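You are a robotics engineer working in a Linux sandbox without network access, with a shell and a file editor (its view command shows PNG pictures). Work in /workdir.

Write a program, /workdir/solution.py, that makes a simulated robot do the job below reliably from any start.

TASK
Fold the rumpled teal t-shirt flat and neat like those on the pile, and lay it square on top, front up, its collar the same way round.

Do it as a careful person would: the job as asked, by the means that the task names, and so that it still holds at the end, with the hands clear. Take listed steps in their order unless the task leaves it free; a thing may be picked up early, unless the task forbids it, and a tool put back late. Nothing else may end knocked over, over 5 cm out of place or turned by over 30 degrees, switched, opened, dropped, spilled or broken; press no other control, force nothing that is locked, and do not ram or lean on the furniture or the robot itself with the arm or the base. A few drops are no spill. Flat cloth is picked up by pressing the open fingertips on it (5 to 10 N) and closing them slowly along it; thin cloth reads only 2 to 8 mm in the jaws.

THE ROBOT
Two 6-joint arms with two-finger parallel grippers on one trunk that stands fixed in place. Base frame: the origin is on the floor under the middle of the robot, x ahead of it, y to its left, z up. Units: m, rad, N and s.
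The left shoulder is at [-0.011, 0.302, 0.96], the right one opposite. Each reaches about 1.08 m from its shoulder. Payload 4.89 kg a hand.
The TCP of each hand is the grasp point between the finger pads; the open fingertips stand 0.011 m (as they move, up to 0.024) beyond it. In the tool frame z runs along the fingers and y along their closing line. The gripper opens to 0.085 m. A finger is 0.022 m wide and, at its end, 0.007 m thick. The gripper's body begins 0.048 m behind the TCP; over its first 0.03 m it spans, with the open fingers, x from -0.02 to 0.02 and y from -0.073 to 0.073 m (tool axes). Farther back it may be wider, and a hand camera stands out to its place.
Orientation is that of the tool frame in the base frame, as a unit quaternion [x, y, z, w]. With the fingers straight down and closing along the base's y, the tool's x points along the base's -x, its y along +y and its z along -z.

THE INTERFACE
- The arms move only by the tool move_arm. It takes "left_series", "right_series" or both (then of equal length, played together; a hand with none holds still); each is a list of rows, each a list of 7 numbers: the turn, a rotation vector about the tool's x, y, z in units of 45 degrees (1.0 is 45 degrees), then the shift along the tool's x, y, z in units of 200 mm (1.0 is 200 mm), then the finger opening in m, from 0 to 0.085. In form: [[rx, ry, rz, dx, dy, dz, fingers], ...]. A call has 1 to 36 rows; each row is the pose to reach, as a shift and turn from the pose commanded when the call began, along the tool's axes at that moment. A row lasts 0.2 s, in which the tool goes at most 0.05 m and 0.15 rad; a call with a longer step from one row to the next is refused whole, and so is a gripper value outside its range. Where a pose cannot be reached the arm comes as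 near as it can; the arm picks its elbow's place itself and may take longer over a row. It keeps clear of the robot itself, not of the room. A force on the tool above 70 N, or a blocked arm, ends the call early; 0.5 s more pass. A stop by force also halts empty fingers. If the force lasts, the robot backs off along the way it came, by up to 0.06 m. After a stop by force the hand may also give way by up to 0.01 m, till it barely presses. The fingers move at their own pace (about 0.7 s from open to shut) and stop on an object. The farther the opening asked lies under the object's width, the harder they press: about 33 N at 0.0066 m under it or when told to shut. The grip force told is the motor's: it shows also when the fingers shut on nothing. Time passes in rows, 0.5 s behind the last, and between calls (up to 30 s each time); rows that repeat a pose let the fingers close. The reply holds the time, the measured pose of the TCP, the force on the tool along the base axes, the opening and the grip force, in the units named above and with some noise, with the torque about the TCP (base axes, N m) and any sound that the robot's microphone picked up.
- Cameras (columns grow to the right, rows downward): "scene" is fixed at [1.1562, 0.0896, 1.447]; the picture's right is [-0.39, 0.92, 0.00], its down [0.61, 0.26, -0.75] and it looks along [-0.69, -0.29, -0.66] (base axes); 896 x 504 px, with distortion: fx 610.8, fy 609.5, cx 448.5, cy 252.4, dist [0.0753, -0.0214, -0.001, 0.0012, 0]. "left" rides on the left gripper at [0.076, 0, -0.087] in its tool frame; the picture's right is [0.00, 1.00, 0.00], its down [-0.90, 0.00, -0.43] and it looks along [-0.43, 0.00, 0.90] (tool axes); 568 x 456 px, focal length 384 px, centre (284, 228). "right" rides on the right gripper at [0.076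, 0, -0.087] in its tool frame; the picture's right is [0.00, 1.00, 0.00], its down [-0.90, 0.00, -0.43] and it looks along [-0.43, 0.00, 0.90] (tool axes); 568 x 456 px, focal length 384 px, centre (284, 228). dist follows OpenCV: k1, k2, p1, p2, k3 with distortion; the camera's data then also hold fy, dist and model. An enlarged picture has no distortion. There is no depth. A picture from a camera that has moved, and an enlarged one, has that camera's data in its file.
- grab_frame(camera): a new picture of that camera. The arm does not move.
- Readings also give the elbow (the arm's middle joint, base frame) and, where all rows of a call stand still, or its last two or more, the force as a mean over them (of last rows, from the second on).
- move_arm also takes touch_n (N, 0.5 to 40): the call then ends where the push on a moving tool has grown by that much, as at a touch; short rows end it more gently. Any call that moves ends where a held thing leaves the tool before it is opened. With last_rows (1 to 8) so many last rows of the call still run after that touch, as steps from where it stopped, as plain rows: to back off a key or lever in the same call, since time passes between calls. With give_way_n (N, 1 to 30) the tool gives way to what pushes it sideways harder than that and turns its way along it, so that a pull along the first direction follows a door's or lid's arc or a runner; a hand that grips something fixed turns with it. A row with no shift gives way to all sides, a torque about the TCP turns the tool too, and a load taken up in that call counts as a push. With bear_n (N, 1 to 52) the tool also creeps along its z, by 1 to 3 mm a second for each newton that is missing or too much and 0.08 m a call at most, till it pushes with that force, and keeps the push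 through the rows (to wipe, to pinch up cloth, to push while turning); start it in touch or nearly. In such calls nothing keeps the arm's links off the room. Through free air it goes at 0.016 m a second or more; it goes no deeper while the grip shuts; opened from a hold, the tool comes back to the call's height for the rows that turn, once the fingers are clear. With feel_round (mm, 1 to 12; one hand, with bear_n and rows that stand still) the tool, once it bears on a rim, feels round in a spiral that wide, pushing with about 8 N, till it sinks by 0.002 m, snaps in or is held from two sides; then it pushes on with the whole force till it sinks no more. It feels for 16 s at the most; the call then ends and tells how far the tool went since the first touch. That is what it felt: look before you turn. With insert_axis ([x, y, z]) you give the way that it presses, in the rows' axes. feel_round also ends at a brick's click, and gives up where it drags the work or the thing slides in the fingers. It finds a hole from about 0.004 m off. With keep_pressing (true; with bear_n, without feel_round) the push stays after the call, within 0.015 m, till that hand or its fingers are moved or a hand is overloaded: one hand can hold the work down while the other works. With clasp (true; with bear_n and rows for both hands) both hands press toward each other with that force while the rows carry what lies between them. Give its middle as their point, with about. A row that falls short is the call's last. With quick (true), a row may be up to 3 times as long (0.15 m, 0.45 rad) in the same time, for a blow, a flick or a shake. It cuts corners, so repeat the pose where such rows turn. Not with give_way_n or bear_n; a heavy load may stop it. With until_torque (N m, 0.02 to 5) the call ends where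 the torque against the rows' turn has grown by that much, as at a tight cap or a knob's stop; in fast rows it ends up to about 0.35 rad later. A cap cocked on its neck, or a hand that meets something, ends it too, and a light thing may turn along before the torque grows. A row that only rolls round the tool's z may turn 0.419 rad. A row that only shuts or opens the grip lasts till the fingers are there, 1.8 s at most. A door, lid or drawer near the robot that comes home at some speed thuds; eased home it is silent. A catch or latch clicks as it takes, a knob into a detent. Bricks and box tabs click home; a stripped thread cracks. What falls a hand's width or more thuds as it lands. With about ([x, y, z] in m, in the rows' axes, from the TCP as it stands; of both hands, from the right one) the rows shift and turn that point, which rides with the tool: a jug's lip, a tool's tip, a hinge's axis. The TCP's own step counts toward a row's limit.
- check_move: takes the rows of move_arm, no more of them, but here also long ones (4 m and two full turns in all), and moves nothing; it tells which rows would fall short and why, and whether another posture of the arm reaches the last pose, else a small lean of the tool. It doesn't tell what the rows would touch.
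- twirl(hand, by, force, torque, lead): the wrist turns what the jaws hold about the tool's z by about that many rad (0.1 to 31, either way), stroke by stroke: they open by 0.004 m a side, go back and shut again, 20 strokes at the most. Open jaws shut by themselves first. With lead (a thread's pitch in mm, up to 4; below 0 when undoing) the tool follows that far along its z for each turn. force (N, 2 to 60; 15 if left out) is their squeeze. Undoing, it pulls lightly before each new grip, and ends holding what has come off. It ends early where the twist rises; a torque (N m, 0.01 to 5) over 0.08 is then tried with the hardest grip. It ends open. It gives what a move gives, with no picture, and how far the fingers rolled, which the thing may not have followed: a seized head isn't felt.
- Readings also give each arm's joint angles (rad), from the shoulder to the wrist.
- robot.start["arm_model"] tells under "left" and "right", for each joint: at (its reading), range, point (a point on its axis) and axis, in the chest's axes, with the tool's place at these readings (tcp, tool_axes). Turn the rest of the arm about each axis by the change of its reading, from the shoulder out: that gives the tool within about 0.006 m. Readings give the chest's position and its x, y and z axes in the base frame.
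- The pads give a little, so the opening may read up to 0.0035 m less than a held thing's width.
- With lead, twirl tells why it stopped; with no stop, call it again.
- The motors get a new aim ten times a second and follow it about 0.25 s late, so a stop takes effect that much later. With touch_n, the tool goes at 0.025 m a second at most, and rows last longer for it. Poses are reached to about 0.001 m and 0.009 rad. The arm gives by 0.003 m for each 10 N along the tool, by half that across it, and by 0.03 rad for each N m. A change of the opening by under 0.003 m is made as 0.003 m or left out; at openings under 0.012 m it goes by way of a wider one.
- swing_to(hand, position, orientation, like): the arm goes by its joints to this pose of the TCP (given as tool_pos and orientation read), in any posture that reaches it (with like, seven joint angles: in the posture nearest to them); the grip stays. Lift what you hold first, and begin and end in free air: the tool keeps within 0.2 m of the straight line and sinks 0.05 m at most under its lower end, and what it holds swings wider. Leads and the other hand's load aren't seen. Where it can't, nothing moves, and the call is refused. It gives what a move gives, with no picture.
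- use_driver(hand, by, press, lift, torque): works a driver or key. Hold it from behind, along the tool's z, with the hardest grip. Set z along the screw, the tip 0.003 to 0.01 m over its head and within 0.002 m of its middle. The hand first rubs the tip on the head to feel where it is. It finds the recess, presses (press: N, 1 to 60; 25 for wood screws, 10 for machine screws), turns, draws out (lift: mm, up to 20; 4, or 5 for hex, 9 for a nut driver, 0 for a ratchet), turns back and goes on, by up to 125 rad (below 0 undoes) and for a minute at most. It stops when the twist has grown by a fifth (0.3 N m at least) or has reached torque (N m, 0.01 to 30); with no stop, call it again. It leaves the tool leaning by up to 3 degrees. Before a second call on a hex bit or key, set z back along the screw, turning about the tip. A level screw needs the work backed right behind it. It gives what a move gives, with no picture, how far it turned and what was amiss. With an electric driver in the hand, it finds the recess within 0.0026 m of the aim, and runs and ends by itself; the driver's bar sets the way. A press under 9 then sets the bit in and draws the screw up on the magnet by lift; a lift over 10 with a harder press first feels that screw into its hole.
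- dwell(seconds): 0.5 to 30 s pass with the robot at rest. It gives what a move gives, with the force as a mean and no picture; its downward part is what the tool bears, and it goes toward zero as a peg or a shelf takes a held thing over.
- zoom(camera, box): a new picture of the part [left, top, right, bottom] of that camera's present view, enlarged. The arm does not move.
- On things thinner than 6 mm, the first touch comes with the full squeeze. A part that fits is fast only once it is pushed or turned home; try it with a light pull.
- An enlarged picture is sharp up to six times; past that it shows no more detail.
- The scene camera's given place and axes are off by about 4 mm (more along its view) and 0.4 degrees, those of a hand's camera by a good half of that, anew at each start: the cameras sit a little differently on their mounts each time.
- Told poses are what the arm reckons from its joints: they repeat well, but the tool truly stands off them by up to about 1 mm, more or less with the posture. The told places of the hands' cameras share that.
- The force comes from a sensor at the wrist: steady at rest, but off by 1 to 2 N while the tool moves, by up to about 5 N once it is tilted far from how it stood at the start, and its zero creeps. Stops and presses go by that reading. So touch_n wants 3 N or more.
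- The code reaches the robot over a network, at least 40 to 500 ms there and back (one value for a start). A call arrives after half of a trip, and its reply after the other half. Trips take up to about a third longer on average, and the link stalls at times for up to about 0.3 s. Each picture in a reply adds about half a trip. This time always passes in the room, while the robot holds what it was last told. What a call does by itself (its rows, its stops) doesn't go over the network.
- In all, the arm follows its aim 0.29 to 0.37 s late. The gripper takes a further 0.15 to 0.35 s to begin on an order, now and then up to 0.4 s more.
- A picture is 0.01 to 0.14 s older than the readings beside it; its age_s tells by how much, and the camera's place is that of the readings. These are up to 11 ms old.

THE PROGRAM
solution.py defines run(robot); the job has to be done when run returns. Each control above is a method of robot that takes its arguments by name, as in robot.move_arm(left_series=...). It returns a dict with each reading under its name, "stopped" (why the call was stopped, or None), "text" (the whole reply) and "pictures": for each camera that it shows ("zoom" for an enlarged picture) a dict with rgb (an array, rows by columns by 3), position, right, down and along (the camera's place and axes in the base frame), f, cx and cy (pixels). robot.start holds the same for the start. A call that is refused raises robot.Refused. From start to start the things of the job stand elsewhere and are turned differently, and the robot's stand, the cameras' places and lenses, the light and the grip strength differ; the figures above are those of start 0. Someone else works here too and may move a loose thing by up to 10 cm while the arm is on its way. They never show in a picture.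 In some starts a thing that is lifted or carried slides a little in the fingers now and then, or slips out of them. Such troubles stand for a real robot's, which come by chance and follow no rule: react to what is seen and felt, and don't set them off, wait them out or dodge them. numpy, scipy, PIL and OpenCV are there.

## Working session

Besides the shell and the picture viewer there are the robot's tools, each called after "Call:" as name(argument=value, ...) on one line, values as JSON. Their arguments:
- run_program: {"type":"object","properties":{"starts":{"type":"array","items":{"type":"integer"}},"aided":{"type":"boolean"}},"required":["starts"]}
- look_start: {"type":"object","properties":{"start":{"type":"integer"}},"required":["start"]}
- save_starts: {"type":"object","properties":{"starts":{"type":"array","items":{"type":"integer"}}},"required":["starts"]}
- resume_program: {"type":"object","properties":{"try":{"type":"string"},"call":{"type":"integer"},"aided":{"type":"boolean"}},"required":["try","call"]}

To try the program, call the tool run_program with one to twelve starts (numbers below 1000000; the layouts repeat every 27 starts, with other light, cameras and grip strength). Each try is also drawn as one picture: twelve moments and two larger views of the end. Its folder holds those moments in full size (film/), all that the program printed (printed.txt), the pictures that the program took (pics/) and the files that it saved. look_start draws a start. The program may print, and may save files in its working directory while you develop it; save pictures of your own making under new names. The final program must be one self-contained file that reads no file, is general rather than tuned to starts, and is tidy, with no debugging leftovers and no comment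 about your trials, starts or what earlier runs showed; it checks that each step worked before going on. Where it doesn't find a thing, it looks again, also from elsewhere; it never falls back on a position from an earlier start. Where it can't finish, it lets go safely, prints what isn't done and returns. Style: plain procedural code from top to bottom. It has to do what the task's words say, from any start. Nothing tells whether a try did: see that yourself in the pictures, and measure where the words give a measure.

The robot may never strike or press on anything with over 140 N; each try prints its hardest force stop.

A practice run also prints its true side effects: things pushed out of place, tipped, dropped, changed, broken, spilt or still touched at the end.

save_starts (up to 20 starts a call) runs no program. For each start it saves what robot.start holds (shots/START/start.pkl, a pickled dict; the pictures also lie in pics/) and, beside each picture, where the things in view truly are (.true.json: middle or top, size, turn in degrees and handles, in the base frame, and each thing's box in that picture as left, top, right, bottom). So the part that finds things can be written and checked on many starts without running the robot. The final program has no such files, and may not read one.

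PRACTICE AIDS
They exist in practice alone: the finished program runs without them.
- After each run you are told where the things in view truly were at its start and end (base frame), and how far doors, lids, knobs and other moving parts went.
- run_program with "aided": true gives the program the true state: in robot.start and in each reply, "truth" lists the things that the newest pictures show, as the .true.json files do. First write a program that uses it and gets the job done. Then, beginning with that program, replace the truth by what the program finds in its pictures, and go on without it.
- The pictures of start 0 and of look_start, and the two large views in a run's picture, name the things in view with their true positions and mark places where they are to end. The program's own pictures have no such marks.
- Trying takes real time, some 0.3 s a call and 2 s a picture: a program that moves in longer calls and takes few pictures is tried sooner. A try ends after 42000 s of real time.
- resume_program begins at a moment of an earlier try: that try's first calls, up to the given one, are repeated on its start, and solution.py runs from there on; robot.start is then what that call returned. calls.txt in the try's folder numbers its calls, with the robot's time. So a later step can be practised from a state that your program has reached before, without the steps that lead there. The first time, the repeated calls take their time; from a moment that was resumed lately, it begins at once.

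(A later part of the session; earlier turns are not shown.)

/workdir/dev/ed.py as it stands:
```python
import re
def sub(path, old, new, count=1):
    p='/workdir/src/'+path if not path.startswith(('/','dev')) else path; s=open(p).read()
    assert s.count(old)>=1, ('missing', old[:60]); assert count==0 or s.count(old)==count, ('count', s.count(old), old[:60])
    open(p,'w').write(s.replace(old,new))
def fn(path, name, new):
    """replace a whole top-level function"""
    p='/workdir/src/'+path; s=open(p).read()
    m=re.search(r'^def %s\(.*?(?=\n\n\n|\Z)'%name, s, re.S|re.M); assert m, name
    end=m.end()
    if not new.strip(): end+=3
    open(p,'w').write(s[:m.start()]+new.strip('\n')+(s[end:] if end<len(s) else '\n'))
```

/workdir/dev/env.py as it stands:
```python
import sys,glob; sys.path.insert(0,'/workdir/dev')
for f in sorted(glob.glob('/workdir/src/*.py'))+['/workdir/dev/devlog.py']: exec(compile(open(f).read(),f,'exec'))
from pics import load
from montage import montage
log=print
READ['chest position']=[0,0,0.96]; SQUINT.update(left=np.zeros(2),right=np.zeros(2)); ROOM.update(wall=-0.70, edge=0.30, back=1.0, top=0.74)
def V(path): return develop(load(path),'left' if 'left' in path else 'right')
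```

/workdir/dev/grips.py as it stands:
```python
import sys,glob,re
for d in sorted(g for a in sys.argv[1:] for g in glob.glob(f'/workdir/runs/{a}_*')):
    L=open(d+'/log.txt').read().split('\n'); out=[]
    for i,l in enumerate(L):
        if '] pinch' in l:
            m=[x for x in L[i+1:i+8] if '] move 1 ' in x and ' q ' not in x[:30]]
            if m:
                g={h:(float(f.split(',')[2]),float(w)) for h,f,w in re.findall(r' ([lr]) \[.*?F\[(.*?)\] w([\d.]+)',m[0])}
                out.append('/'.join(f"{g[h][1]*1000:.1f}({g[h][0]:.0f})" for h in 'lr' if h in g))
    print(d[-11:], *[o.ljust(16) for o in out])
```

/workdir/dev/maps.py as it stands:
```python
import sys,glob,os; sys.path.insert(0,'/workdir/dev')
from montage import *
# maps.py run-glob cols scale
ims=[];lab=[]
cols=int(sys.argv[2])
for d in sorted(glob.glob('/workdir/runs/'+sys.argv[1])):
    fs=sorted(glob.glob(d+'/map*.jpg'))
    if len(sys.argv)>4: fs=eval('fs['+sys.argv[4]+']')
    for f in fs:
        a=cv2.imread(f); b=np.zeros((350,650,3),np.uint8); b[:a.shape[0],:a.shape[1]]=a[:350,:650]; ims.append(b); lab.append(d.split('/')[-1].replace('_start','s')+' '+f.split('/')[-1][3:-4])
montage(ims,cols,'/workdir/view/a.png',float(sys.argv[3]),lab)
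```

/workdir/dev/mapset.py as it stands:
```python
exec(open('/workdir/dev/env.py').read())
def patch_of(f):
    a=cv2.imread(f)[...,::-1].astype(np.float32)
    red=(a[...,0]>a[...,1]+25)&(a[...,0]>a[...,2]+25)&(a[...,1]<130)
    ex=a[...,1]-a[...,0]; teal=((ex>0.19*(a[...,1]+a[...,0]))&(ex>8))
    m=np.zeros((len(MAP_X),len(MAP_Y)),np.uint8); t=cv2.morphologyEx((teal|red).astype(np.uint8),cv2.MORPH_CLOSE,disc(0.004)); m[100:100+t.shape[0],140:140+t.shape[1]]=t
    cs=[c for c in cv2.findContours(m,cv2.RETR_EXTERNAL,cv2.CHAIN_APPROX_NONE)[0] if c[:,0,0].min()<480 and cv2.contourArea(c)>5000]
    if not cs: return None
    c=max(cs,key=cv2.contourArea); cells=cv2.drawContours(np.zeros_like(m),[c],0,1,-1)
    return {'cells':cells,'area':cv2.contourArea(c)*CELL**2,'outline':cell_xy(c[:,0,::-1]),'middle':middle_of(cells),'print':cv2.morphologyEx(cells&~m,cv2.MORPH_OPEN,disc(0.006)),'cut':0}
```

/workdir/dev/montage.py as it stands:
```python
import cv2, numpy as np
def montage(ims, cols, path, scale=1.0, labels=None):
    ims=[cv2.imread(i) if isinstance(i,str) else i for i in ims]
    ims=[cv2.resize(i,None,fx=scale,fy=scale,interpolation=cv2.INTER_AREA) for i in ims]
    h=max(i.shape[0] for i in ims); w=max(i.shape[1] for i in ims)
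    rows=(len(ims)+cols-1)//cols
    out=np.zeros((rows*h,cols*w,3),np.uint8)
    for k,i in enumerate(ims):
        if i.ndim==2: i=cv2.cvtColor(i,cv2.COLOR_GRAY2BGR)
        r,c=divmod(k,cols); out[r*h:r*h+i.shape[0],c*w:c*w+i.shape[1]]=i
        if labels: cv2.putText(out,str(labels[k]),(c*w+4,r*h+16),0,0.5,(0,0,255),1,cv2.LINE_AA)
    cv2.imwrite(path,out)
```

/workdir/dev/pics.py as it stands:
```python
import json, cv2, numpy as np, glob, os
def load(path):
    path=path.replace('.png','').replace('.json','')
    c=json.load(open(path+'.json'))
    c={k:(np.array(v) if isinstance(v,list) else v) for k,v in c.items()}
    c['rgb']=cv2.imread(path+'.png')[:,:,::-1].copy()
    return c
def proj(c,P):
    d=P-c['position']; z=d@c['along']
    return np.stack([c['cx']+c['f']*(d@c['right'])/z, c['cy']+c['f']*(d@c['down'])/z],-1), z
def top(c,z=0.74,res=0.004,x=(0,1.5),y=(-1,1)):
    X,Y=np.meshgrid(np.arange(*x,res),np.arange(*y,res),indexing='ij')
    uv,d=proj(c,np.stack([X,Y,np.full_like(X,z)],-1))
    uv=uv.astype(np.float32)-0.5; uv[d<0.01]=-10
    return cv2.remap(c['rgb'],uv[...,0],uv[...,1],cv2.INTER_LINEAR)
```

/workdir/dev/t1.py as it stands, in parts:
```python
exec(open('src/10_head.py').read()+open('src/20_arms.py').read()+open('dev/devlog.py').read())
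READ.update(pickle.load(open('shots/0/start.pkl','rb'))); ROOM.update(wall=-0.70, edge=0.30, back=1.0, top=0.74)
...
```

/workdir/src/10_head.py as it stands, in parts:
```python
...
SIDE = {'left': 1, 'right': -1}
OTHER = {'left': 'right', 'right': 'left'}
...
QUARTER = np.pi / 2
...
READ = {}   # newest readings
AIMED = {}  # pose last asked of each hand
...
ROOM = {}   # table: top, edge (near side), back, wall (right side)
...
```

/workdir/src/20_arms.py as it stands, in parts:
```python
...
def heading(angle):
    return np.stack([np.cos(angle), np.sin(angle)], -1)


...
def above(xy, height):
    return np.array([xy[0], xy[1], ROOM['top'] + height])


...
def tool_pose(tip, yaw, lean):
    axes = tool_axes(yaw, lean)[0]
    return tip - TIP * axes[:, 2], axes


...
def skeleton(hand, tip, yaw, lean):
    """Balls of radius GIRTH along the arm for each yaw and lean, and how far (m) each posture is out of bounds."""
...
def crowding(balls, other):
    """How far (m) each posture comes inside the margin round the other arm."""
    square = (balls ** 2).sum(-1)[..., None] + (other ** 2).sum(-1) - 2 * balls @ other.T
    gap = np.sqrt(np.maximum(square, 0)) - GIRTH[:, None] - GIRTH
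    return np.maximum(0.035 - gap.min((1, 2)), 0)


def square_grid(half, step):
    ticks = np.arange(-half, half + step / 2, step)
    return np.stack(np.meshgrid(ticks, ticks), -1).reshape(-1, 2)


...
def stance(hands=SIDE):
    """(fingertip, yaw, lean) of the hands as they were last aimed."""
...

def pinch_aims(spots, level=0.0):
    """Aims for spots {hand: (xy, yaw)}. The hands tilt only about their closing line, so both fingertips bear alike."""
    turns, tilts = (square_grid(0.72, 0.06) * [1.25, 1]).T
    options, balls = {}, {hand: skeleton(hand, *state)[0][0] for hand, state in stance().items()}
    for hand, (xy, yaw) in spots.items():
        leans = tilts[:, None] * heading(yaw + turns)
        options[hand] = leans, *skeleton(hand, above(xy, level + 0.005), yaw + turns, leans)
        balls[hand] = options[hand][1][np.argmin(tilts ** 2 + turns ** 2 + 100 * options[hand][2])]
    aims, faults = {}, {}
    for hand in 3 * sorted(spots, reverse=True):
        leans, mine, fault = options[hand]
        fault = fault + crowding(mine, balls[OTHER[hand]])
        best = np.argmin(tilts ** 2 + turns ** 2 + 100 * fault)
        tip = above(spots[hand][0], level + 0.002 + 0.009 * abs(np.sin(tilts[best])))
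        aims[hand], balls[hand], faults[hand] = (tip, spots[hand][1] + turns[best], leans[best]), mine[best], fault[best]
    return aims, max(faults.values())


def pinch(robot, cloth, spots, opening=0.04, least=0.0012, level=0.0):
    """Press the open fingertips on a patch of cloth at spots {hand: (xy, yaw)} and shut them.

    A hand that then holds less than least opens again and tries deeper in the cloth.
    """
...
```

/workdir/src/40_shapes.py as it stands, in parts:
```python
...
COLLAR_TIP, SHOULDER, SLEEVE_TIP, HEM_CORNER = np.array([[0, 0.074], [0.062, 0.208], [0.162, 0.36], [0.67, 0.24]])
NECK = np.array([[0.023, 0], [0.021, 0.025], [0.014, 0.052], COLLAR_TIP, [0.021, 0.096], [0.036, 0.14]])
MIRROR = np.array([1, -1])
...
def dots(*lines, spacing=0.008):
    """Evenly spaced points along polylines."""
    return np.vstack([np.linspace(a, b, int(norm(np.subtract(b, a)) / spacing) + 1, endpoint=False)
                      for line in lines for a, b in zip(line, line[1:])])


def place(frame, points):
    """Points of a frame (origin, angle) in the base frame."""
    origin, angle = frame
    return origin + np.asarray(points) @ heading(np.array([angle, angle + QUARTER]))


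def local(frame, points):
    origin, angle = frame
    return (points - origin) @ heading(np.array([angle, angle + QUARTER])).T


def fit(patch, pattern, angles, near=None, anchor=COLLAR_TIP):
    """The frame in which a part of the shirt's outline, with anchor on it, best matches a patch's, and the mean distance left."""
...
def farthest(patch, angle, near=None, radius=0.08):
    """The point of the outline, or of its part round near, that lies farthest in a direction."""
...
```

```bash
cd /workdir && python3 dev/maps.py '037_start7' 6 0.48 '13:37'; cp view/a.png view/c.png; python3 dev/maps.py '037_start[12][24]' 6 0.48 '13:31'; for s in 7 12 24; do echo; dev/lg 037_start$s 205 480 200 | grep -e truth -e pinch -e span -e TROUB -e hem | sed 's/truth right//' | awk '{k=$0; sub(/^[0-9.]*\]/,"",k); if(!s[k]++) print}'; done
```

```text
220.8]  [[.551, .008, .743], [.487, .018, .742], [.702, -.02, .8], [.554, .004, .77]] [.641, -.034, .769] .15 .86
220.8] hem 1.98 .0136
223.3] pinch [.468 .067 1.571 1.571] .0
241.9] pinch [.503 .036 -1.571 -1.571] .0
261.3]  [[.563, .264, .746], [.526, -.03, .747], [.465, .199, .743], [.498, .337, 1.251]] [.56, .331, 1.003] .2 1.3
261.3] pinch [.525 -.008 1.571 1.571] .0
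275.6] span .71 1.1
285.5]  [[.399, -.212, .747], [.775, -.5, .757], [.343, -.205, .744], [.722, .252, .752]] [.507, .134, .742] .57 .775
285.5] hem 1.27 .0104
288.1] pinch [.357 -.216 1.571 1.571] .0
305.9] pinch [.592 .02 -1.571 -1.571] .0
325.4]  [[.491, .241, .754], [.48, .148, .743], [.449, .067, .746], [.522, .31, 1.284]] [.518, .291, .955] .16 1.304
325.4] pinch [.453 .063 1.571 1.571] .0
339.4] span .71 1.35
349.3]  [[.272, .089, .743], [.312, -.365, .745], [.77, -.48, .754], [.783, .222, .747]] [.653, -.127, .746] .75 .769
349.3] hem 1.6 .001
351.7] pinch [.286 .073 -1.571 -1.571] .0
367.4]  [[.518, .312, 1.286], [.51, .337, .871], [.488, .055, .744], [.562, .315, .741]] [.461, .05, .742] .14 1.305
367.4] pinch [.447 .026 1.571 1.571] .0
381.7] span .71 1.25
390.8]  [[.749, .23, .747], [.539, -.146, .755], [.588, -.452, .744], [.469, -.216, .749]] [.755, -.461, .746] .36 .78
390.8] hem 1.56 .0108
394.4] pinch [.486 -.207 1.571 1.571] .0
412.6] pinch [.528 .034 -1.571 -1.571] .0
436.2]  [[.522, .39, .941], [.521, .324, 1.177], [.494, .229, .747], [.575, -.018, .741]] [.502, .087, .752] .16 1.295
436.2] pinch [.557 -.016 1.571 1.571] .0
450.8] span .71 .9
460.1]  [[.504, -.005, .751], [.676, .175, .742], [.299, -.031, .741], [.773, -.468, .755]] [.465, -.362, .742] .64 .78
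460.1] pinch [.756 .21 -2.378 -2.378] [.342 -.186 .764 .764] .0
479.6]  [[.578, .176, .745], [.804, .108, .764], [.666, -.329, .758], [.309, -.238, .741]] [.614, -.414, .745] .66 .781
479.6] pinch [.563 .188 -1.822 -1.822] [.429 -.333 1.32 1.32] .0

225.9]  [[.581, -.028, .741], [.503, -.015, .745], [.644, -.05, .783], [.636, -.029, .807]] [.636, -.082, .743] .15 .861
225.9] hem 1.9 .0104
229.9] pinch [.493 .039 1.571 1.571] .0
248.7] pinch [.445 .022 -1.571 -1.571] .0
266.4] TROUBLE stopped in row 12 (left hand): the held thing left the tool; the commanded pose is now the measured one
271.9]  [[.568, -.245, .741], [.561, -.461, .753], [.465, -.084, .741], [.41, -.031, .755]] [.421, -.048, .746] .23 .84
271.9] hem 1.75 .009
275.0] pinch [.416 -.274 1.571 1.571] .0
294.6] pinch [.488 -.103 -1.571 -1.571] .0
320.4]  [[.623, .05, .753], [.518, .145, .741], [.572, .343, .857], [.546, .288, .981]] [.531, .32, 1.239] .17 1.298
320.4] pinch [.481 .042 1.571 1.571] .0
335.5] span .69 3.6
346.5]  [[.619, -.471, .742], [.561, -.49, .742], [.386, .015, .751], [.532, .068, .748]] [.731, .17, .742] .58 .768
346.5] hem 2.01 .0085
350.5] pinch [.391 -.008 1.571 1.571] .0
369.8] pinch [.464 -.097 -1.571 -1.571] .0
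394.7]  [[.475, .349, 1.019], [.465, .323, .772], [.534, .2, .743], [.557, .345, 1.059]] [.504, .301, .885] .08 1.303
394.7] pinch [.522 .213 1.571 1.571] .0
413.3] span .66 3.2
423.4]  [[.508, .264, .743], [.381, -.124, .742], [.795, -.432, .742], [.579, .205, .743]] [.585, -.151, .742] .56 .772
423.4] hem 1.27 .0031
427.1] pinch [.52 .265 -1.571 -1.571] .0
445.0]  [[.52, .304, 1.297], [.487, .331, .865], [.538, -.051, .756], [.527, .298, .741]] [.451, .061, .742] .18 1.307
445.0] pinch [.528 -.036 1.571 1.571] .0
464.7] span .71 1.3
475.0]  [[.768, .231, .758], [.426, -.045, .753], [.773, -.506, .745], [.281, -.004, .743]] [.425, -.355, .742] .63 .77
475.0] pinch [.77 .227 -2.395 -2.395] [.334 -.176 .746 .746] .0

216.5]  [[.533, -.041, .744], [.48, .004, .751], [.69, -.042, .775], [.619, -.059, .792]] [.644, -.087, .747] .15 .861
216.5] hem 1.87 .013
218.9] pinch [.491 .022 1.571 1.571] .0
236.7] pinch [.438 .07 -1.571 -1.571] .0
255.2]  [[.617, .247, .765], [.404, .062, .742], [.601, .212, .744], [.519, .312, 1.294]] [.482, .334, .93] .17 1.3
255.2] pinch [.407 .021 1.571 1.571] .0
268.1] span .71 -.5
276.8]  [[.479, -.245, .748], [.749, -.503, .768], [.321, -.264, .741], [.765, .223, .759]] [.444, .082, .742] .66 .777
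276.8] hem 1.32 .011
279.8] pinch [.326 -.279 1.571 1.421] .0
297.0] pinch [.575 -.018 -1.571 -1.571] .0
319.8]  [[.543, .329, .758], [.521, .194, .742], [.409, .118, .741], [.519, .297, 1.283]] [.477, .338, .99] .14 1.307
319.8] pinch [.435 .105 1.571 1.571] .0
333.4] span .71 3.3
343.3]  [[.293, .085, .742], [.341, -.371, .742], [.789, -.422, .744], [.767, .211, .753]] [.665, -.083, .746] .73 .77
343.3] hem 1.66 .0014
345.1] pinch [.297 .076 -1.571 -1.571] .0
361.3]  [[.519, .318, 1.289], [.556, .362, .871], [.419, -.032, .757], [.555, .314, .741]] [.476, .072, .742] .19 1.307
361.3] pinch [.418 -.017 1.571 1.571] .0
375.7] span .71 -.55
384.8]  [[.76, .237, .754], [.425, -.056, .758], [.774, -.506, .761], [.305, -.005, .741]] [.434, -.359, .742] .61 .772
384.8] pinch [.77 .225 -2.387 -2.387] [.349 -.171 .755 .755] .0
404.0]  [[.811, .185, .773], [.438, .19, .742], [.401, -.347, .741], [.663, -.329, .75]] [.63, -.462, .742] .78 .773
404.0] pinch [.517 .161 -1.621 -1.621] [.487 -.431 1.521 1.521] .0
422.1]  [[.446, .197, .751], [.714, .205, .764], [.585, -.339, .749], [.33, -.314, .741]] [.674, -.45, .742] .74 .765
422.1] pinch [.468 .194 -1.571 -1.571] [.334 -.292 1.571 1.421] .0
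440.4]  [[.646, .186, .77], [.701, .209, .757], [.577, -.335, .748], [.738, -.327, .766]] [.663, -.448, .742] .49 .779
440.4] pinch [.578 .198 -.019 -.019] [.781 .196 -.019 .806] .0
456.6]  [[.638, -.404, .757], [.7, -.436, .753], [.576, -.327, .745], [.733, -.318, .759]] [.662, -.441, .742] .26 .801
467.9] pinch [.564 -.115 -.048 -.048] [.791 -.135 -.048 .702] .0
```

View /workdir/view/c.png

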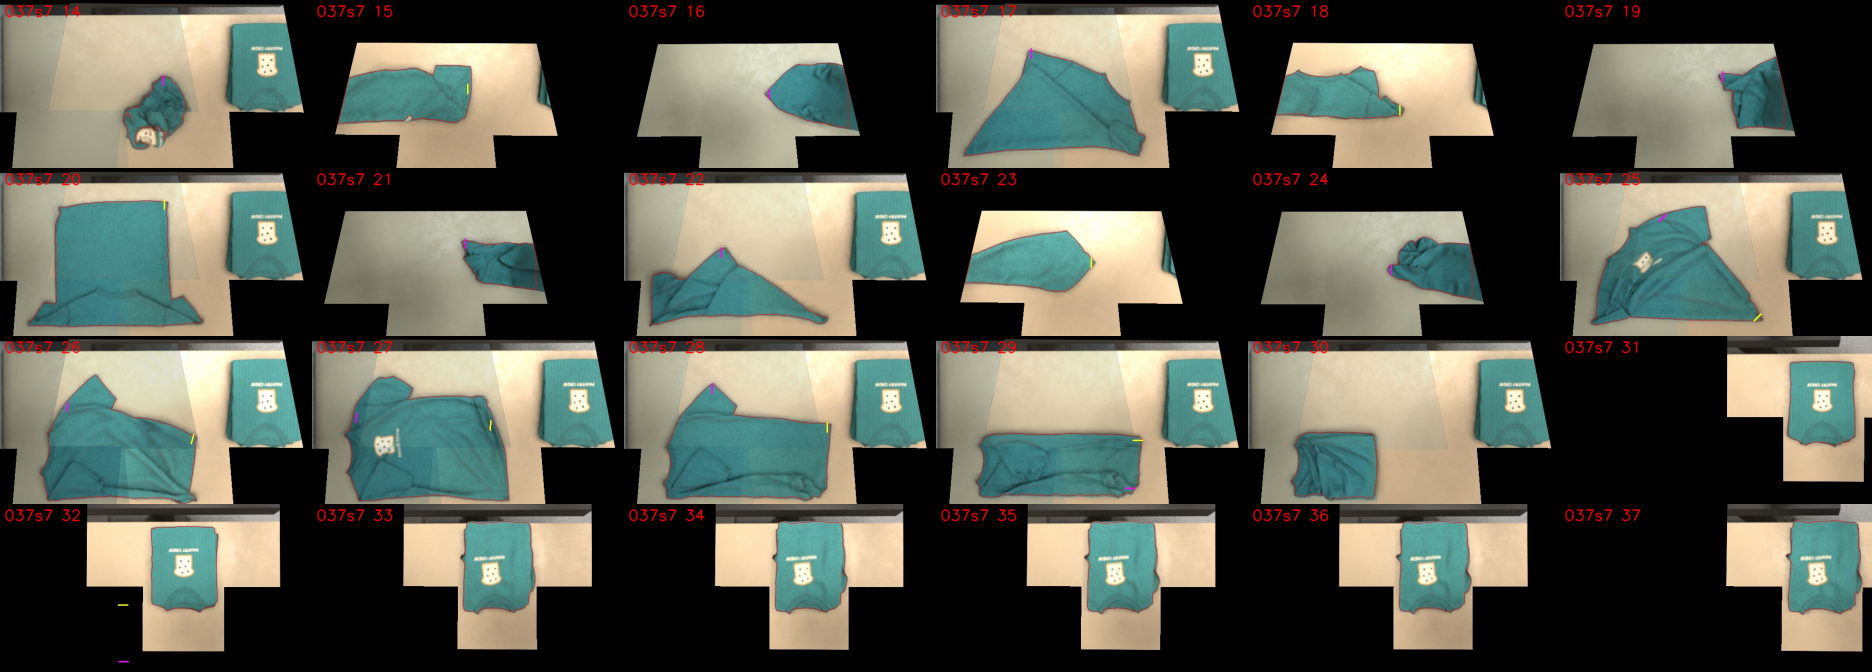

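View /workdir/view/a.png

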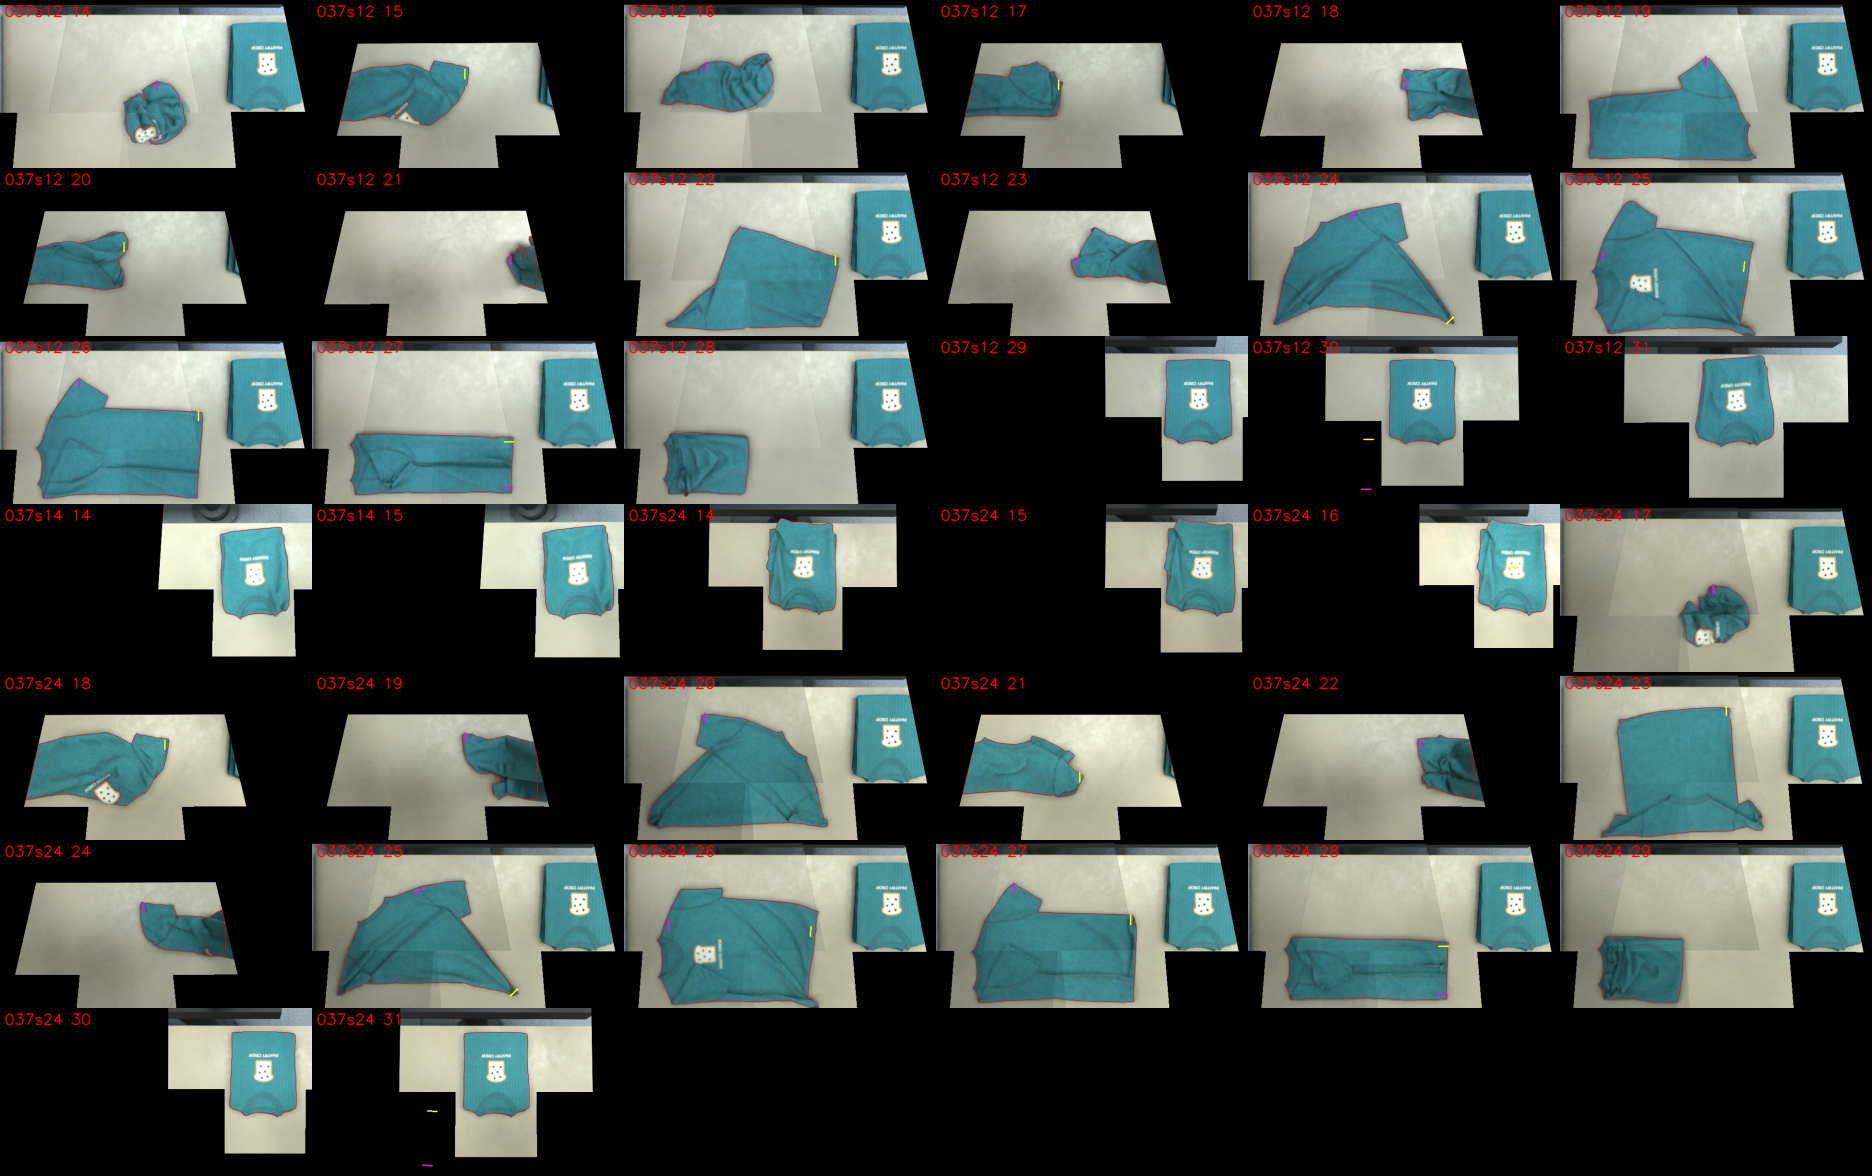

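```bash
cd /workdir && cat > /tmp/t.py <<'E'
exec(open('/workdir/dev/mapset.py').read())
log=lambda *a:None
files=[f'{d}/map{m:02d}.jpg' for m in (5,6) for d in sorted(glob.glob('/workdir/runs/03[5678]_*'))]+['/workdir/runs/037_start7/map%02d.jpg'%m for m in (26,27,28)]+['/workdir/runs/037_start24/map%02d.jpg'%m for m in (26,27)]+['/workdir/runs/037_start12/map%02d.jpg'%m for m in (25,26)]
for f in files:
    if not os.path.exists(f): continue
    p=patch_of(f)
    if p is None or p['area']<0.22: continue
    pattern = dots(NECK, [NECK[-1], SHOULDER], [(0.33, 0.247), HEM_CORNER, (0.67, -0.08)], spacing=0.015)
    body, misfit = fit(p, pattern, QUARTER + np.arange(-0.36, 0.37, 0.04))
    collar, cm = fit(p, dots(NECK[:3] * MIRROR, NECK, [NECK[-1], (0.047, 0.172)]), body[1] + np.arange(-0.2, 0.21, 0.05), place(body, COLLAR_TIP))
    c=farthest(p, body[1]+np.pi/4, place(body,HEM_CORNER))
    fc=farthest(p, collar[1]-np.pi/4, place(collar,HEM_CORNER*MIRROR),0.16)
    print(f[14:], round(misfit,4), round(cm,4), round(body[1]-collar[1],2), 'len', round(norm(c-place(collar,COLLAR_TIP)),3), local(body,c), 'gap', round(norm(p['outline']-place(body,HEM_CORNER),axis=1).min(),3), 'far', local(collar,fc))
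E
python3 /tmp/t.py
```

```text
035_start0/map05.jpg 0.003 0.0015 -0.09 len 0.694 [0.677 0.228] gap 0.007 far [ 0.678 -0.22 ]
035_start10/map05.jpg 0.0028 0.0014 -0.09 len 0.691 [0.673 0.234] gap 0.007 far [ 0.672 -0.218]
035_start2/map05.jpg 0.0023 0.0013 -0.06 len 0.693 [0.671 0.236] gap 0.004 far [ 0.683 -0.194]
035_start4/map05.jpg 0.0032 0.0014 -0.06 len 0.696 [0.678 0.228] gap 0.008 far [ 0.684 -0.215]
035_start9/map05.jpg 0.0054 0.0014 -0.01 len 0.687 [0.678 0.214] gap 0.021 far [ 0.676 -0.216]
036_start1/map05.jpg 0.0135 0.0082 0.07 len 0.631 [0.607 0.289] gap 0.064 far [ 0.735 -0.1  ]
036_start12/map05.jpg 0.0046 0.0021 -0.04 len 0.695 [0.676 0.224] gap 0.012 far [ 0.68  -0.193]
036_start13/map05.jpg 0.0022 0.0016 -0.04 len 0.7 [0.674 0.237] gap 0.001 far [ 0.681 -0.194]
036_start18/map05.jpg 0.0135 0.008 0.04 len 0.616 [0.594 0.265] gap 0.073 far [ 0.713 -0.128]
036_start19/map05.jpg 0.0133 0.0092 0.21 len 0.619 [0.554 0.227] gap 0.116 far [ 0.697 -0.139]
036_start21/map05.jpg 0.0039 0.0013 -0.09 len 0.696 [0.677 0.225] gap 0.013 far [ 0.667 -0.226]
036_start22/map05.jpg 0.0131 0.0104 0.25 len 0.556 [0.543 0.233] gap 0.127 far [ 0.677 -0.142]
036_start24/map05.jpg 0.0138 0.0093 0.24 len 0.718 [0.671 0.219] gap 0.019 far [0.438 0.239]
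036_start3/map05.jpg 0.0018 0.0017 -0.05 len 0.692 [0.67  0.232] gap 0.005 far [ 0.671 -0.219]
036_start6/map05.jpg 0.0029 0.0014 -0.07 len 0.695 [0.674 0.228] gap 0.01 far [ 0.659 -0.209]
037_start1/map05.jpg 0.0035 0.0013 -0.07 len 0.693 [0.674 0.23 ] gap 0.008 far [ 0.665 -0.212]
037_start12/map05.jpg 0.0016 0.0011 -0.06 len 0.696 [0.67  0.238] gap 0.002 far [ 0.673 -0.229]
037_start14/map05.jpg 0.0028 0.0016 -0.04 len 0.688 [0.67 0.23] gap 0.01 far [ 0.682 -0.189]
037_start19/map05.jpg 0.0035 0.0012 -0.05 len 0.693 [0.678 0.222] gap 0.013 far [ 0.683 -0.204]
037_start24/map05.jpg 0.0036 0.0017 -0.01 len 0.696 [0.676 0.232] gap 0.006 far [ 0.67  -0.186]
037_start7/map05.jpg 0.0043 0.0018 -0.07 len 0.689 [0.672 0.217] gap 0.022 far [ 0.671 -0.214]
038_start11/map05.jpg 0.0018 0.0014 -0.06 len 0.695 [0.672 0.235] gap 0.004 far [ 0.673 -0.225]
038_start12/map05.jpg 0.0043 0.0015 -0.05 len 0.692 [0.677 0.232] gap 0.006 far [ 0.693 -0.206]
038_start15/map05.jpg 0.004 0.0015 -0.06 len 0.695 [0.68  0.219] gap 0.018 far [ 0.676 -0.212]
038_start16/map05.jpg 0.002 0.0011 -0.06 len 0.698 [0.674 0.239] gap 0.001 far [ 0.676 -0.211]
038_start17/map05.jpg 0.0022 0.0013 -0.05 len 0.698 [0.672 0.239] gap 0.001 far [ 0.683 -0.213]
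038_start19/map05.jpg 0.0025 0.001 -0.06 len 0.696 [0.674 0.236] gap 0.003 far [ 0.691 -0.209]
038_start20/map05.jpg 0.0021 0.0014 -0.07 len 0.699 [0.67  0.236] gap 0.004 far [ 0.687 -0.213]
038_start25/map05.jpg 0.0036 0.0017 -0.1 len 0.695 [0.676 0.235] gap 0.001 far [ 0.677 -0.231]
038_start26/map05.jpg 0.0024 0.0013 -0.09 len 0.7 [0.672 0.233] gap 0.004 far [ 0.662 -0.236]
038_start5/map05.jpg 0.0044 0.0013 -0.01 len 0.688 [0.67 0.24] gap 0.0 far [ 0.676 -0.172]
038_start7/map05.jpg 0.007 0.0015 -0.07 len 0.664 [0.661 0.165] gap 0.062 far [ 0.672 -0.228]
035_start0/map06.jpg 0.0047 0.0011 -0.04 len 0.694 [0.668 0.231] gap 0.008 far [ 0.669 -0.154]
035_start10/map06.jpg 0.0046 0.0012 -0.02 len 0.707 [0.68  0.241] gap 0.001 far [ 0.671 -0.134]
035_start2/map06.jpg 0.005 0.0009 -0.02 len 0.704 [0.676 0.236] gap 0.003 far [ 0.676 -0.131]
035_start4/map06.jpg 0.0047 0.0018 -0.07 len 0.704 [0.68  0.239] gap 0.001 far [ 0.66  -0.159]
035_start9/map06.jpg 0.0049 0.0013 0.01 len 0.694 [0.662 0.232] gap 0.011 far [ 0.687 -0.127]
036_start1/map06.jpg 0.003 0.0011 -0.1 len 0.7 [0.672 0.238] gap 0.002 far [ 0.662 -0.256]
036_start12/map06.jpg 0.0052 0.0014 -0.04 len 0.709 [0.674 0.239] gap 0.001 far [ 0.674 -0.118]
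036_start13/map06.jpg 0.006 0.0012 0.03 len 0.709 [0.68  0.239] gap 0.0 far [ 0.682 -0.117]
036_start14/map06.jpg 0.0035 0.001 -0.1 len 0.699 [0.671 0.239] gap 0.001 far [ 0.653 -0.283]
036_start18/map06.jpg 0.0038 0.0012 -0.04 len 0.699 [0.67  0.238] gap 0.002 far [ 0.674 -0.222]
036_start19/map06.jpg 0.003 0.0013 -0.1 len 0.7 [0.67  0.238] gap 0.002 far [ 0.663 -0.199]
036_start21/map06.jpg 0.0052 0.0013 -0.05 len 0.701 [0.674 0.238] gap 0.002 far [ 0.667 -0.167]
036_start22/map06.jpg 0.0092 0.0011 -0.11 len 0.63 [0.628 0.188] gap 0.067 far [ 0.645 -0.175]
036_start3/map06.jpg 0.0049 0.0017 -0.01 len 0.706 [0.675 0.234] gap 0.002 far [ 0.686 -0.111]
036_start6/map06.jpg 0.0054 0.0011 0.0 len 0.707 [0.68  0.236] gap 0.0 far [ 0.68 -0.13]
037_start1/map06.jpg 0.0039 0.0014 -0.02 len 0.703 [0.676 0.233] gap 0.002 far [ 0.681 -0.128]
037_start12/map06.jpg 0.0041 0.0008 -0.04 len 0.706 [0.674 0.241] gap 0.002 far [ 0.67  -0.124]
037_start14/map06.jpg 0.0047 0.001 -0.01 len 0.706 [0.678 0.236] gap 0.0 far [ 0.674 -0.13 ]
037_start19/map06.jpg 0.0053 0.0012 -0.02 len 0.705 [0.672 0.245] gap 0.003 far [ 0.675 -0.128]
037_start24/map06.jpg 0.0054 0.0013 -0.02 len 0.707 [0.674 0.237] gap 0.001 far [ 0.676 -0.122]
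037_start7/map06.jpg 0.0036 0.0014 -0.02 len 0.706 [0.682 0.236] gap 0.0 far [ 0.673 -0.131]
038_start11/map06.jpg 0.005 0.0006 -0.01 len 0.708 [0.682 0.237] gap 0.0 far [ 0.674 -0.134]
038_start12/map06.jpg 0.005 0.0012 -0.05 len 0.715 [0.684 0.239] gap 0.002 far [ 0.671 -0.143]
038_start15/map06.jpg 0.005 0.0013 -0.06 len 0.702 [0.666 0.232] gap 0.008 far [ 0.677 -0.144]
038_start16/map06.jpg 0.0055 0.0009 -0.01 len 0.707 [0.678 0.236] gap 0.002 far [ 0.676 -0.13 ]
038_start17/map06.jpg 0.0066 0.0009 -0.01 len 0.71 [0.676 0.238] gap 0.002 far [ 0.68  -0.138]
038_start19/map06.jpg 0.0059 0.0011 0.01 len 0.708 [0.678 0.24 ] gap 0.0 far [ 0.682 -0.126]
038_start20/map06.jpg 0.006 0.0011 -0.02 len 0.71 [0.672 0.24 ] gap 0.002 far [ 0.687 -0.131]
038_start24/map06.jpg 0.0134 0.0105 0.17 len 0.532 [0.513 0.23 ] gap 0.157 far [ 0.673 -0.146]
038_start25/map06.jpg 0.0052 0.0011 -0.06 len 0.707 [0.67  0.245] gap 0.001 far [ 0.674 -0.151]
038_start26/map06.jpg 0.0054 0.0007 -0.04 len 0.707 [0.67  0.242] gap 0.001 far [ 0.682 -0.114]
038_start5/map06.jpg 0.004 0.001 -0.04 len 0.698 [0.672 0.25 ] gap 0.003 far [ 0.671 -0.116]
038_start7/map06.jpg 0.0074 0.0063 0.15 len 0.658 [0.641 0.244] gap 0.027 far [ 0.644 -0.13 ]
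037_start7/map26.jpg 0.0107 0.0014 -0.17 len 0.63 [0.611 0.229] gap 0.06 far [ 0.652 -0.129]
037_start7/map27.jpg 0.0087 0.0012 -0.1 len 0.61 [0.594 0.229] gap 0.077 far [ 0.658 -0.255]
037_start7/map28.jpg 0.0052 0.0013 -0.07 len 0.697 [0.672 0.239] gap 0.001 far [ 0.65  -0.129]
037_start24/map26.jpg 0.0066 0.0015 -0.06 len 0.686 [0.671 0.207] gap 0.031 far [ 0.669 -0.223]
037_start24/map27.jpg 0.005 0.0009 -0.01 len 0.695 [0.666 0.232] gap 0.008 far [ 0.676 -0.138]
037_start12/map25.jpg 0.0077 0.0014 -0.12 len 0.689 [0.675 0.218] gap 0.018 far [ 0.661 -0.239]
037_start12/map26.jpg 0.0046 0.001 -0.05 len 0.707 [0.676 0.237] gap 0.001 far [ 0.67  -0.139]
```

```bash
cd /workdir && dev/lg 038_start24 26 52 260 | grep -v -e collar -e stage -e truth; echo; dev/lg 037_start24 30 46 260 | grep -v -e collar -e stage -e truth; python3 dev/grips.py 038
```

```text
26.7] move 8 q l [.444 .488 1.189] ln[-.43 -.] off[1 1 -1]4 F[.2, .2, -.1] w.0853 
26.7] pile [.411 .487] .016 [.353 .277]
28.7] move 5 q l [.393 .113 1.3] ln[-.17 -.] off[1 1 0]3 F[-.5, 1.3, -.3] w.0853 r [.391 -.324 1.3] ln[-.18 -.01] off[-1 0 1]7 F[.3, -.6, .0] w.0853 
28.7] look .038 cut .0 2 print 4
30.9] move 5 q r [.364 -.298 1.026] ln[-.1 -.] off[-1 -2 1]5 F[.4, .0, .5] w.0853 
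30.9] pinch [.261 -.32 -1.222 -1.597] [.328 -.407 2.227 2.602] .038
30.9] TROUBLE the cloth lies out of reach
32.6] move 1 l [.393 .113 1.3] ln[-.17 -.] off[1 1 0]5 F[.1, .5, -.5] w.0505 r [.364 -.298 1.025] ln[-.1 -.] off[-1 -1 1]5 F[.0, .0, .4] w.0505 
33.5] move 1 q l [.393 .113 1.3] ln[-.17 -.] off[1 1 0]5 F[-.2, .7, -.5] w.0505 r [.364 -.298 1.026] ln[-.1 -.] off[-1 -1 1]5 F[.0, -.1, .5] w.0505 
35.2] move 5 q l [.393 .113 1.3] ln[-.17 -.] off[1 1 0]5 F[.3, -.2, -.1] w.0853 r [.391 -.325 1.3] ln[-.17 -.] off[-1 -1 1]3 F[-.2, .2, .1] w.0853 
35.2] look .038 cut .0 2 print 4
37.4] move 5 q r [.364 -.297 1.026] ln[-.1 -.] off[-2 -1 1]2 F[.0, .0, .1] w.0853 
37.4] pinch [.263 -.321 -1.14 -.99] [.328 -.407 2.144 1.244] .006
40.4] move 10 q r [.327 -.41 .75] ln[-.22 -.63] off[-2 -2 2]7 F[-1.6, -2.2, 8.3] w.04 l [.262 -.321 .75] ln[.36 -.55] off[0 0 2]3 F[-.8, .5, 2.3] w.0397 
42.4] move 1 r [.327 -.409 .751] ln[-.21 -.63] off[-1 -2 2]8 F[.2, -1.4, 9.7] w.0049 l [.263 -.321 .751] ln[.37 -.56] off[0 0 4]9 F[-.9, .8, 5.5] w.0019 
45.9] move 14 q l [.241 .075 1.33] ln[. .] off[1 1 0]3 F[.9, .6, -.3] w.0019 r [.24 -.346 1.331] ln[-.38 -.15] off[0 0 1]4 F[-.5, -1.4, -.1] w.0035 
47.0] move 2 l [.241 .12 1.29] ln[. .] off[0 1 0]3 F[-.5, .0, -.5] w.0019 r [.239 -.392 1.292] ln[-.47 -.01] off[-1 0 1]7 F[-.2, -.7, -.4] w.0035 
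48.1] move 2 l [.242 .165 1.29] ln[-. -.] off[1 1 0]4 F[-.6, -.5, -1.4] w.0019 r [.24 -.437 1.291] ln[-.49 -.15] off[-1 -1 1]4 F[-.6, -1.6, -.6] w.0035 
49.0] move 1 l [.242 .195 1.29] ln[-.04 .03] off[1 1 0]6 F[-.4, -.5, -.8] w.0019 r [.24 -.467 1.291] ln[-.49 -.11] off[-1 -1 1]6 F[-.7, -1.2, -.7] w.0035 
49.9] move 1 l [.242 .21 1.291] ln[-.04 .08] off[1 1 0]8 F[.2, -.9, -.6] w.0019 r [.24 -.481 1.292] ln[-.48 -.19] off[0 0 2]5 F[-.9, -1.3, -.2] w.0035 
50.9] move 1 l [.242 .22 1.29] ln[-.09 .08] off[1 1 0]5 F[.1, -.9, -1.1] w.0019 r [.241 -.492 1.291] ln[-.48 -.28] off[0 -1 1]6 F[-.6, -1.2, .1] w.0035 
50.9] span .71 -.14999999999999997

32.1] move 5 q r [.365 -.296 1.025] ln[-.09 .] off[0 0 0]2 F[.3, .6, .8] w.0853 
32.1] pinch [.262 -.321 -1.207 -.982] [.328 -.407 2.144 1.244] .005
35.0] move 10 q r [.329 -.406 .752] ln[-.22 -.68] off[1 1 4]7 F[-1.7, -3.9, 15.0] w.04 l [.262 -.322 .75] ln[.37 -.55] off[0 -1 2]7 F[-1.4, 1.1, 4.5] w.0408 
36.5] move 1 r [.33 -.405 .753] ln[-.22 -.68] off[1 2 2]8 F[-.3, -3.0, 11.5] w.0049 l [.263 -.322 .751] ln[.38 -.56] off[1 -1 3]15 F[.8, -.1, 7.6] w.0019 
40.0] move 14 q l [.239 .073 1.329] ln[. -.] off[-1 -1 -2]3 F[-.7, .6, -1.2] w.0019 r [.24 -.346 1.33] ln[-.38 -.16] off[0 0 0]3 F[-1.2, -1.6, -.2] w.0035 
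41.1] move 2 l [.238 .118 1.289] ln[. -.] off[-1 -1 -2]5 F[-.3, .5, -.4] w.0019 r [.239 -.391 1.29] ln[-.46 -.11] off[0 0 0]3 F[-.7, -1.1, -.2] w.0035 
42.2] move 2 l [.238 .163 1.289] ln[. -.] off[-1 -1 -1]5 F[-.2, -.3, -.7] w.0019 r [.238 -.435 1.29] ln[-.49 .01] off[-1 1 0]3 F[-.2, -.9, -1.0] w.0035 
43.1] move 1 l [.238 .193 1.289] ln[-.03 .03] off[-1 -1 -2]6 F[-.2, -.8, -.6] w.0019 r [.239 -.466 1.29] ln[-.49 -.1] off[0 0 -1]4 F[-.5, -.8, -.1] w.0035 
44.1] move 1 l [.238 .208 1.289] ln[-.07 .06] off[-1 -1 -1]6 F[.3, .5, -.7] w.0019 r [.239 -.48 1.29] ln[-.49 -.2] off[0 1 0]5 F[-1.1, -.9, .9] w.0035 
45.0] move 1 l [.238 .218 1.289] ln[-.09 .09] off[-1 0 -1]6 F[.1, -1.2, .4] w.0019 r [.239 -.49 1.29] ln[-.49 -.29] off[0 1 0]3 F[-1.0, -1.1, .2] w.0035 
45.0] span .71 .04999999999999993
038_start11 2.0(6)/2.0(8)    3.5(5)/4.4(8)    4.4(7)/4.8(11)   4.0(9)/4.0(8)    4.4(8)/4.0(8)    7.9(11)/6.8(10) 
038_start12 2.1(7)/2.8(12)   3.2(6)/4.4(10)   5.5(8)/5.5(15)   3.7(8)/3.7(6)    5.5(9)/4.8(8)    9.2(13)/6.0(11) 
038_start15 2.0(7)/2.7(9)    3.5(5)/3.5(9)    3.9(9)/3.9(9)    3.5(9)/3.1(9)    2.7(9)/3.5(7)    49.9(0)          6.6(15)/7.4(9)  
038_start16 2.3(7)/4.3(9)    4.1(6)/4.1(8)    3.5(8)/4.3(9)    3.2(7)/4.9(8)    6.4(10)/5.2(7)   8.7(14)/6.1(10) 
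038_start17 1.6(6)/1.6(10)   3.6(4)/3.9(8)    3.6(8)/3.6(11)   3.1(6)/3.1(9)    3.6(9)/3.6(7)    8.1(13)/6.0(11) 
038_start19 2.1(9)/2.8(14)   3.9(5)/3.7(8)    3.9(9)/4.4(10)   3.2(9)/6.0(8)    3.7(9)/3.7(7)    7.1(12)/5.5(9)  
038_start20 2.5(8)/6.5(12)   4.3(5)/4.7(10)   3.7(8)/4.3(6)    4.0(7)/5.3(10)   5.3(8)/4.3(8)    8.4(13)/7.7(9)  
038_start24 50.5(-0)/50.5(0) 1.9(6)/4.9(10)   4.3(6)/3.5(4)    4.1(10)/4.1(8)   3.2(10)/4.9(9)   3.2(10)/3.2(7)   7.6(11)/6.7(10) 
038_start25 2.0(6)/3.1(9)    4.5(4)/3.1(9)    3.9(8)/3.1(8)    3.1(10)/2.8(10)  3.1(10)/3.9(7)   8.1(15)/6.4(10) 
038_start26 2.5(8)/3.9(13)   3.1(7)/4.5(6)    5.3(10)/4.8(11)  3.6(11)/3.9(9)   6.4(8)/4.5(10)   6.7(14)/8.1(13) 
/038_start5 2.4(6)/2.7(10)   2.7(6)/3.9(8)    6.0(8)/4.8(9)    3.6(7)/8.7(8)    4.5(8)/3.9(7)    8.4(14)/5.1(8)  
/038_start7 2.0(9)/5.3(10)   3.6(5)/4.5(8)    3.9(9)/10.1(9)   5.3(10)/3.9(8)   4.5(10)/3.1(8)   3.9(6)/3.9(9)    2.8(5)           4.5(11)          3.9(7)           4.5(8)/3.6(5)    3.1(6)/5.3(7)    3.9(12)/3.9(4)  
```

```bash
cd /workdir && python3 - <<'E'
exec(open('dev/ed.py').read())
fn('20_arms.py', 'pinch_aims', '''def pinch_aims(spots, level=0.0):
    """Aims for spots {hand: (xy, yaw)} and their fault. The hands tilt only about their closing line, so both fingertips bear alike."""
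    turns, tilts = (square_grid(0.72, 0.06) * [1.25, 1]).T
    unease = tilts ** 2 + turns ** 2
    options, balls = {}, {hand: skeleton(hand, *state)[0][0] for hand, state in stance().items()}
    for hand, (xy, yaw) in spots.items():
        leans = tilts[:, None] * heading(yaw + turns)
        options[hand] = leans, *skeleton(hand, above(xy, level + 0.005), yaw + turns, leans)
    trials = []
    for first in spots:
        for seed in np.argsort(unease + 100 * options[first][2])[:200:40]:
            balls[first], aims, faults, costs = options[first][1][seed], {}, {}, {}
            for hand in 2 * sorted(spots, key=first.__eq__):
                leans, mine, fault = options[hand]
                fault = fault + crowding(mine, balls[OTHER[hand]])
                best = np.argmin(unease + 100 * fault)
                tip = above(spots[hand][0], level + 0.002 + 0.009 * abs(np.sin(tilts[best])))
                aims[hand], balls[hand] = (tip, spots[hand][1] + turns[best], leans[best]), mine[best]
                faults[hand], costs[hand] = fault[best], unease[best] + 100 * fault[best]
            trials.append((sum(costs.values()), aims, max(faults.values())))
    return min(trials, key=lambda trial: trial[0])[1:]
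''')
sub('20_arms.py', "key=first.__eq__", "key=lambda hand: hand == first", 1)
E
cat > /tmp/t.py <<'E'
exec(open('/workdir/dev/env.py').read())
ROOM.update(edge=0.196, back=0.877, wall=-0.596)
for h,s in SIDE.items():
    AIMED[h]=tool_pose(np.array([0.39,-0.1+0.21*s,1.1]),0,np.zeros(2)); READ[h+'_joint angles']=[0]*7
rng=np.random.default_rng(0)
for L,R in ([.261,-.32,-1.222],[.328,-.407,2.227]),([.295,-.222,-1.892],[.288,-.33,1.569]),([.58,.2,0],[.72,.2,0]):
  for k in range(6):
    l=np.array(L)+k*rng.normal(size=3)*[.001,.001,.03]; r=np.array(R)+k*rng.normal(size=3)*[.001,.001,.03]
    t=time.process_time(); a,f=pinch_aims({'left':(l[:2],l[2]),'right':(r[:2],r[2])})
    print(round(f,3),[(round(a[h][1]-x[2],2),a[h][2].round(2)) for h,x in zip(SIDE,(l,r))],round(time.process_time()-t,2))
print(pinch_aims({'left':(np.array([0.5,0.1]),0)}))
E
python3 /tmp/t.py
```

```text
0.013 [(0.23, array([ 0.39, -0.6 ])), (-0.9, array([-0.17, -0.7 ]))] 0.09
0.012 [(0.3, array([ 0.42, -0.58])), (-0.9, array([-0.17, -0.7 ]))] 0.07
0.008 [(0.3, array([ 0.39, -0.6 ])), (-0.9, array([-0.19, -0.7 ]))] 0.07
0.038 [(-0.37, array([-0.02, -0.42])), (0.23, array([-0.28,  0.22]))] 0.07
0.042 [(-0.37, array([-0.05, -0.42])), (0.15, array([-0.31,  0.28]))] 0.07
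0.036 [(-0.37, array([-0.02, -0.48])), (0.3, array([-0.3 ,  0.19]))] 0.06
0.0 [(0.3, array([-0.01, -0.66])), (-0.67, array([-0.3 , -0.37]))] 0.06
0.0 [(0.08, array([-0.16, -0.64])), (-0.82, array([-0.33, -0.35]))] 0.07
0.0 [(0.0, array([-0.19, -0.63])), (-0.75, array([-0.31, -0.36]))] 0.07
0.0 [(0.23, array([-0.03, -0.54])), (-0.6, array([-0.29, -0.38]))] 0.07
0.0 [(0.0, array([-0.07, -0.66])), (-0.82, array([-0.36, -0.31]))] 0.07
0.001 [(0.0, array([-0.12, -0.53])), (-0.9, array([-0.34, -0.33]))] 0.07
0.0 [(0.0, array([0.36, 0.  ])), (-0.3, array([-0.06,  0.02]))] 0.07
0.0 [(0.0, array([0.36, 0.  ])), (-0.22, array([-0.06,  0.02]))] 0.07
0.0 [(0.0, array([0.42, 0.01])), (0.0, array([0., 0.]))] 0.07
0.0 [(0.0, array([ 0.42, -0.02])), (0.15, array([0., 0.]))] 0.06
0.0 [(0.0, array([ 0.47, -0.08])), (0.15, array([0., 0.]))] 0.07
0.0 [(0.0, array([0.42, 0.05])), (0.15, array([-0.06, -0.01]))] 0.07
({'left': (array([0.5  , 0.1  , 0.742]), 8.326672684688674e-16, array([0., 0.]))}, 0.0)
```

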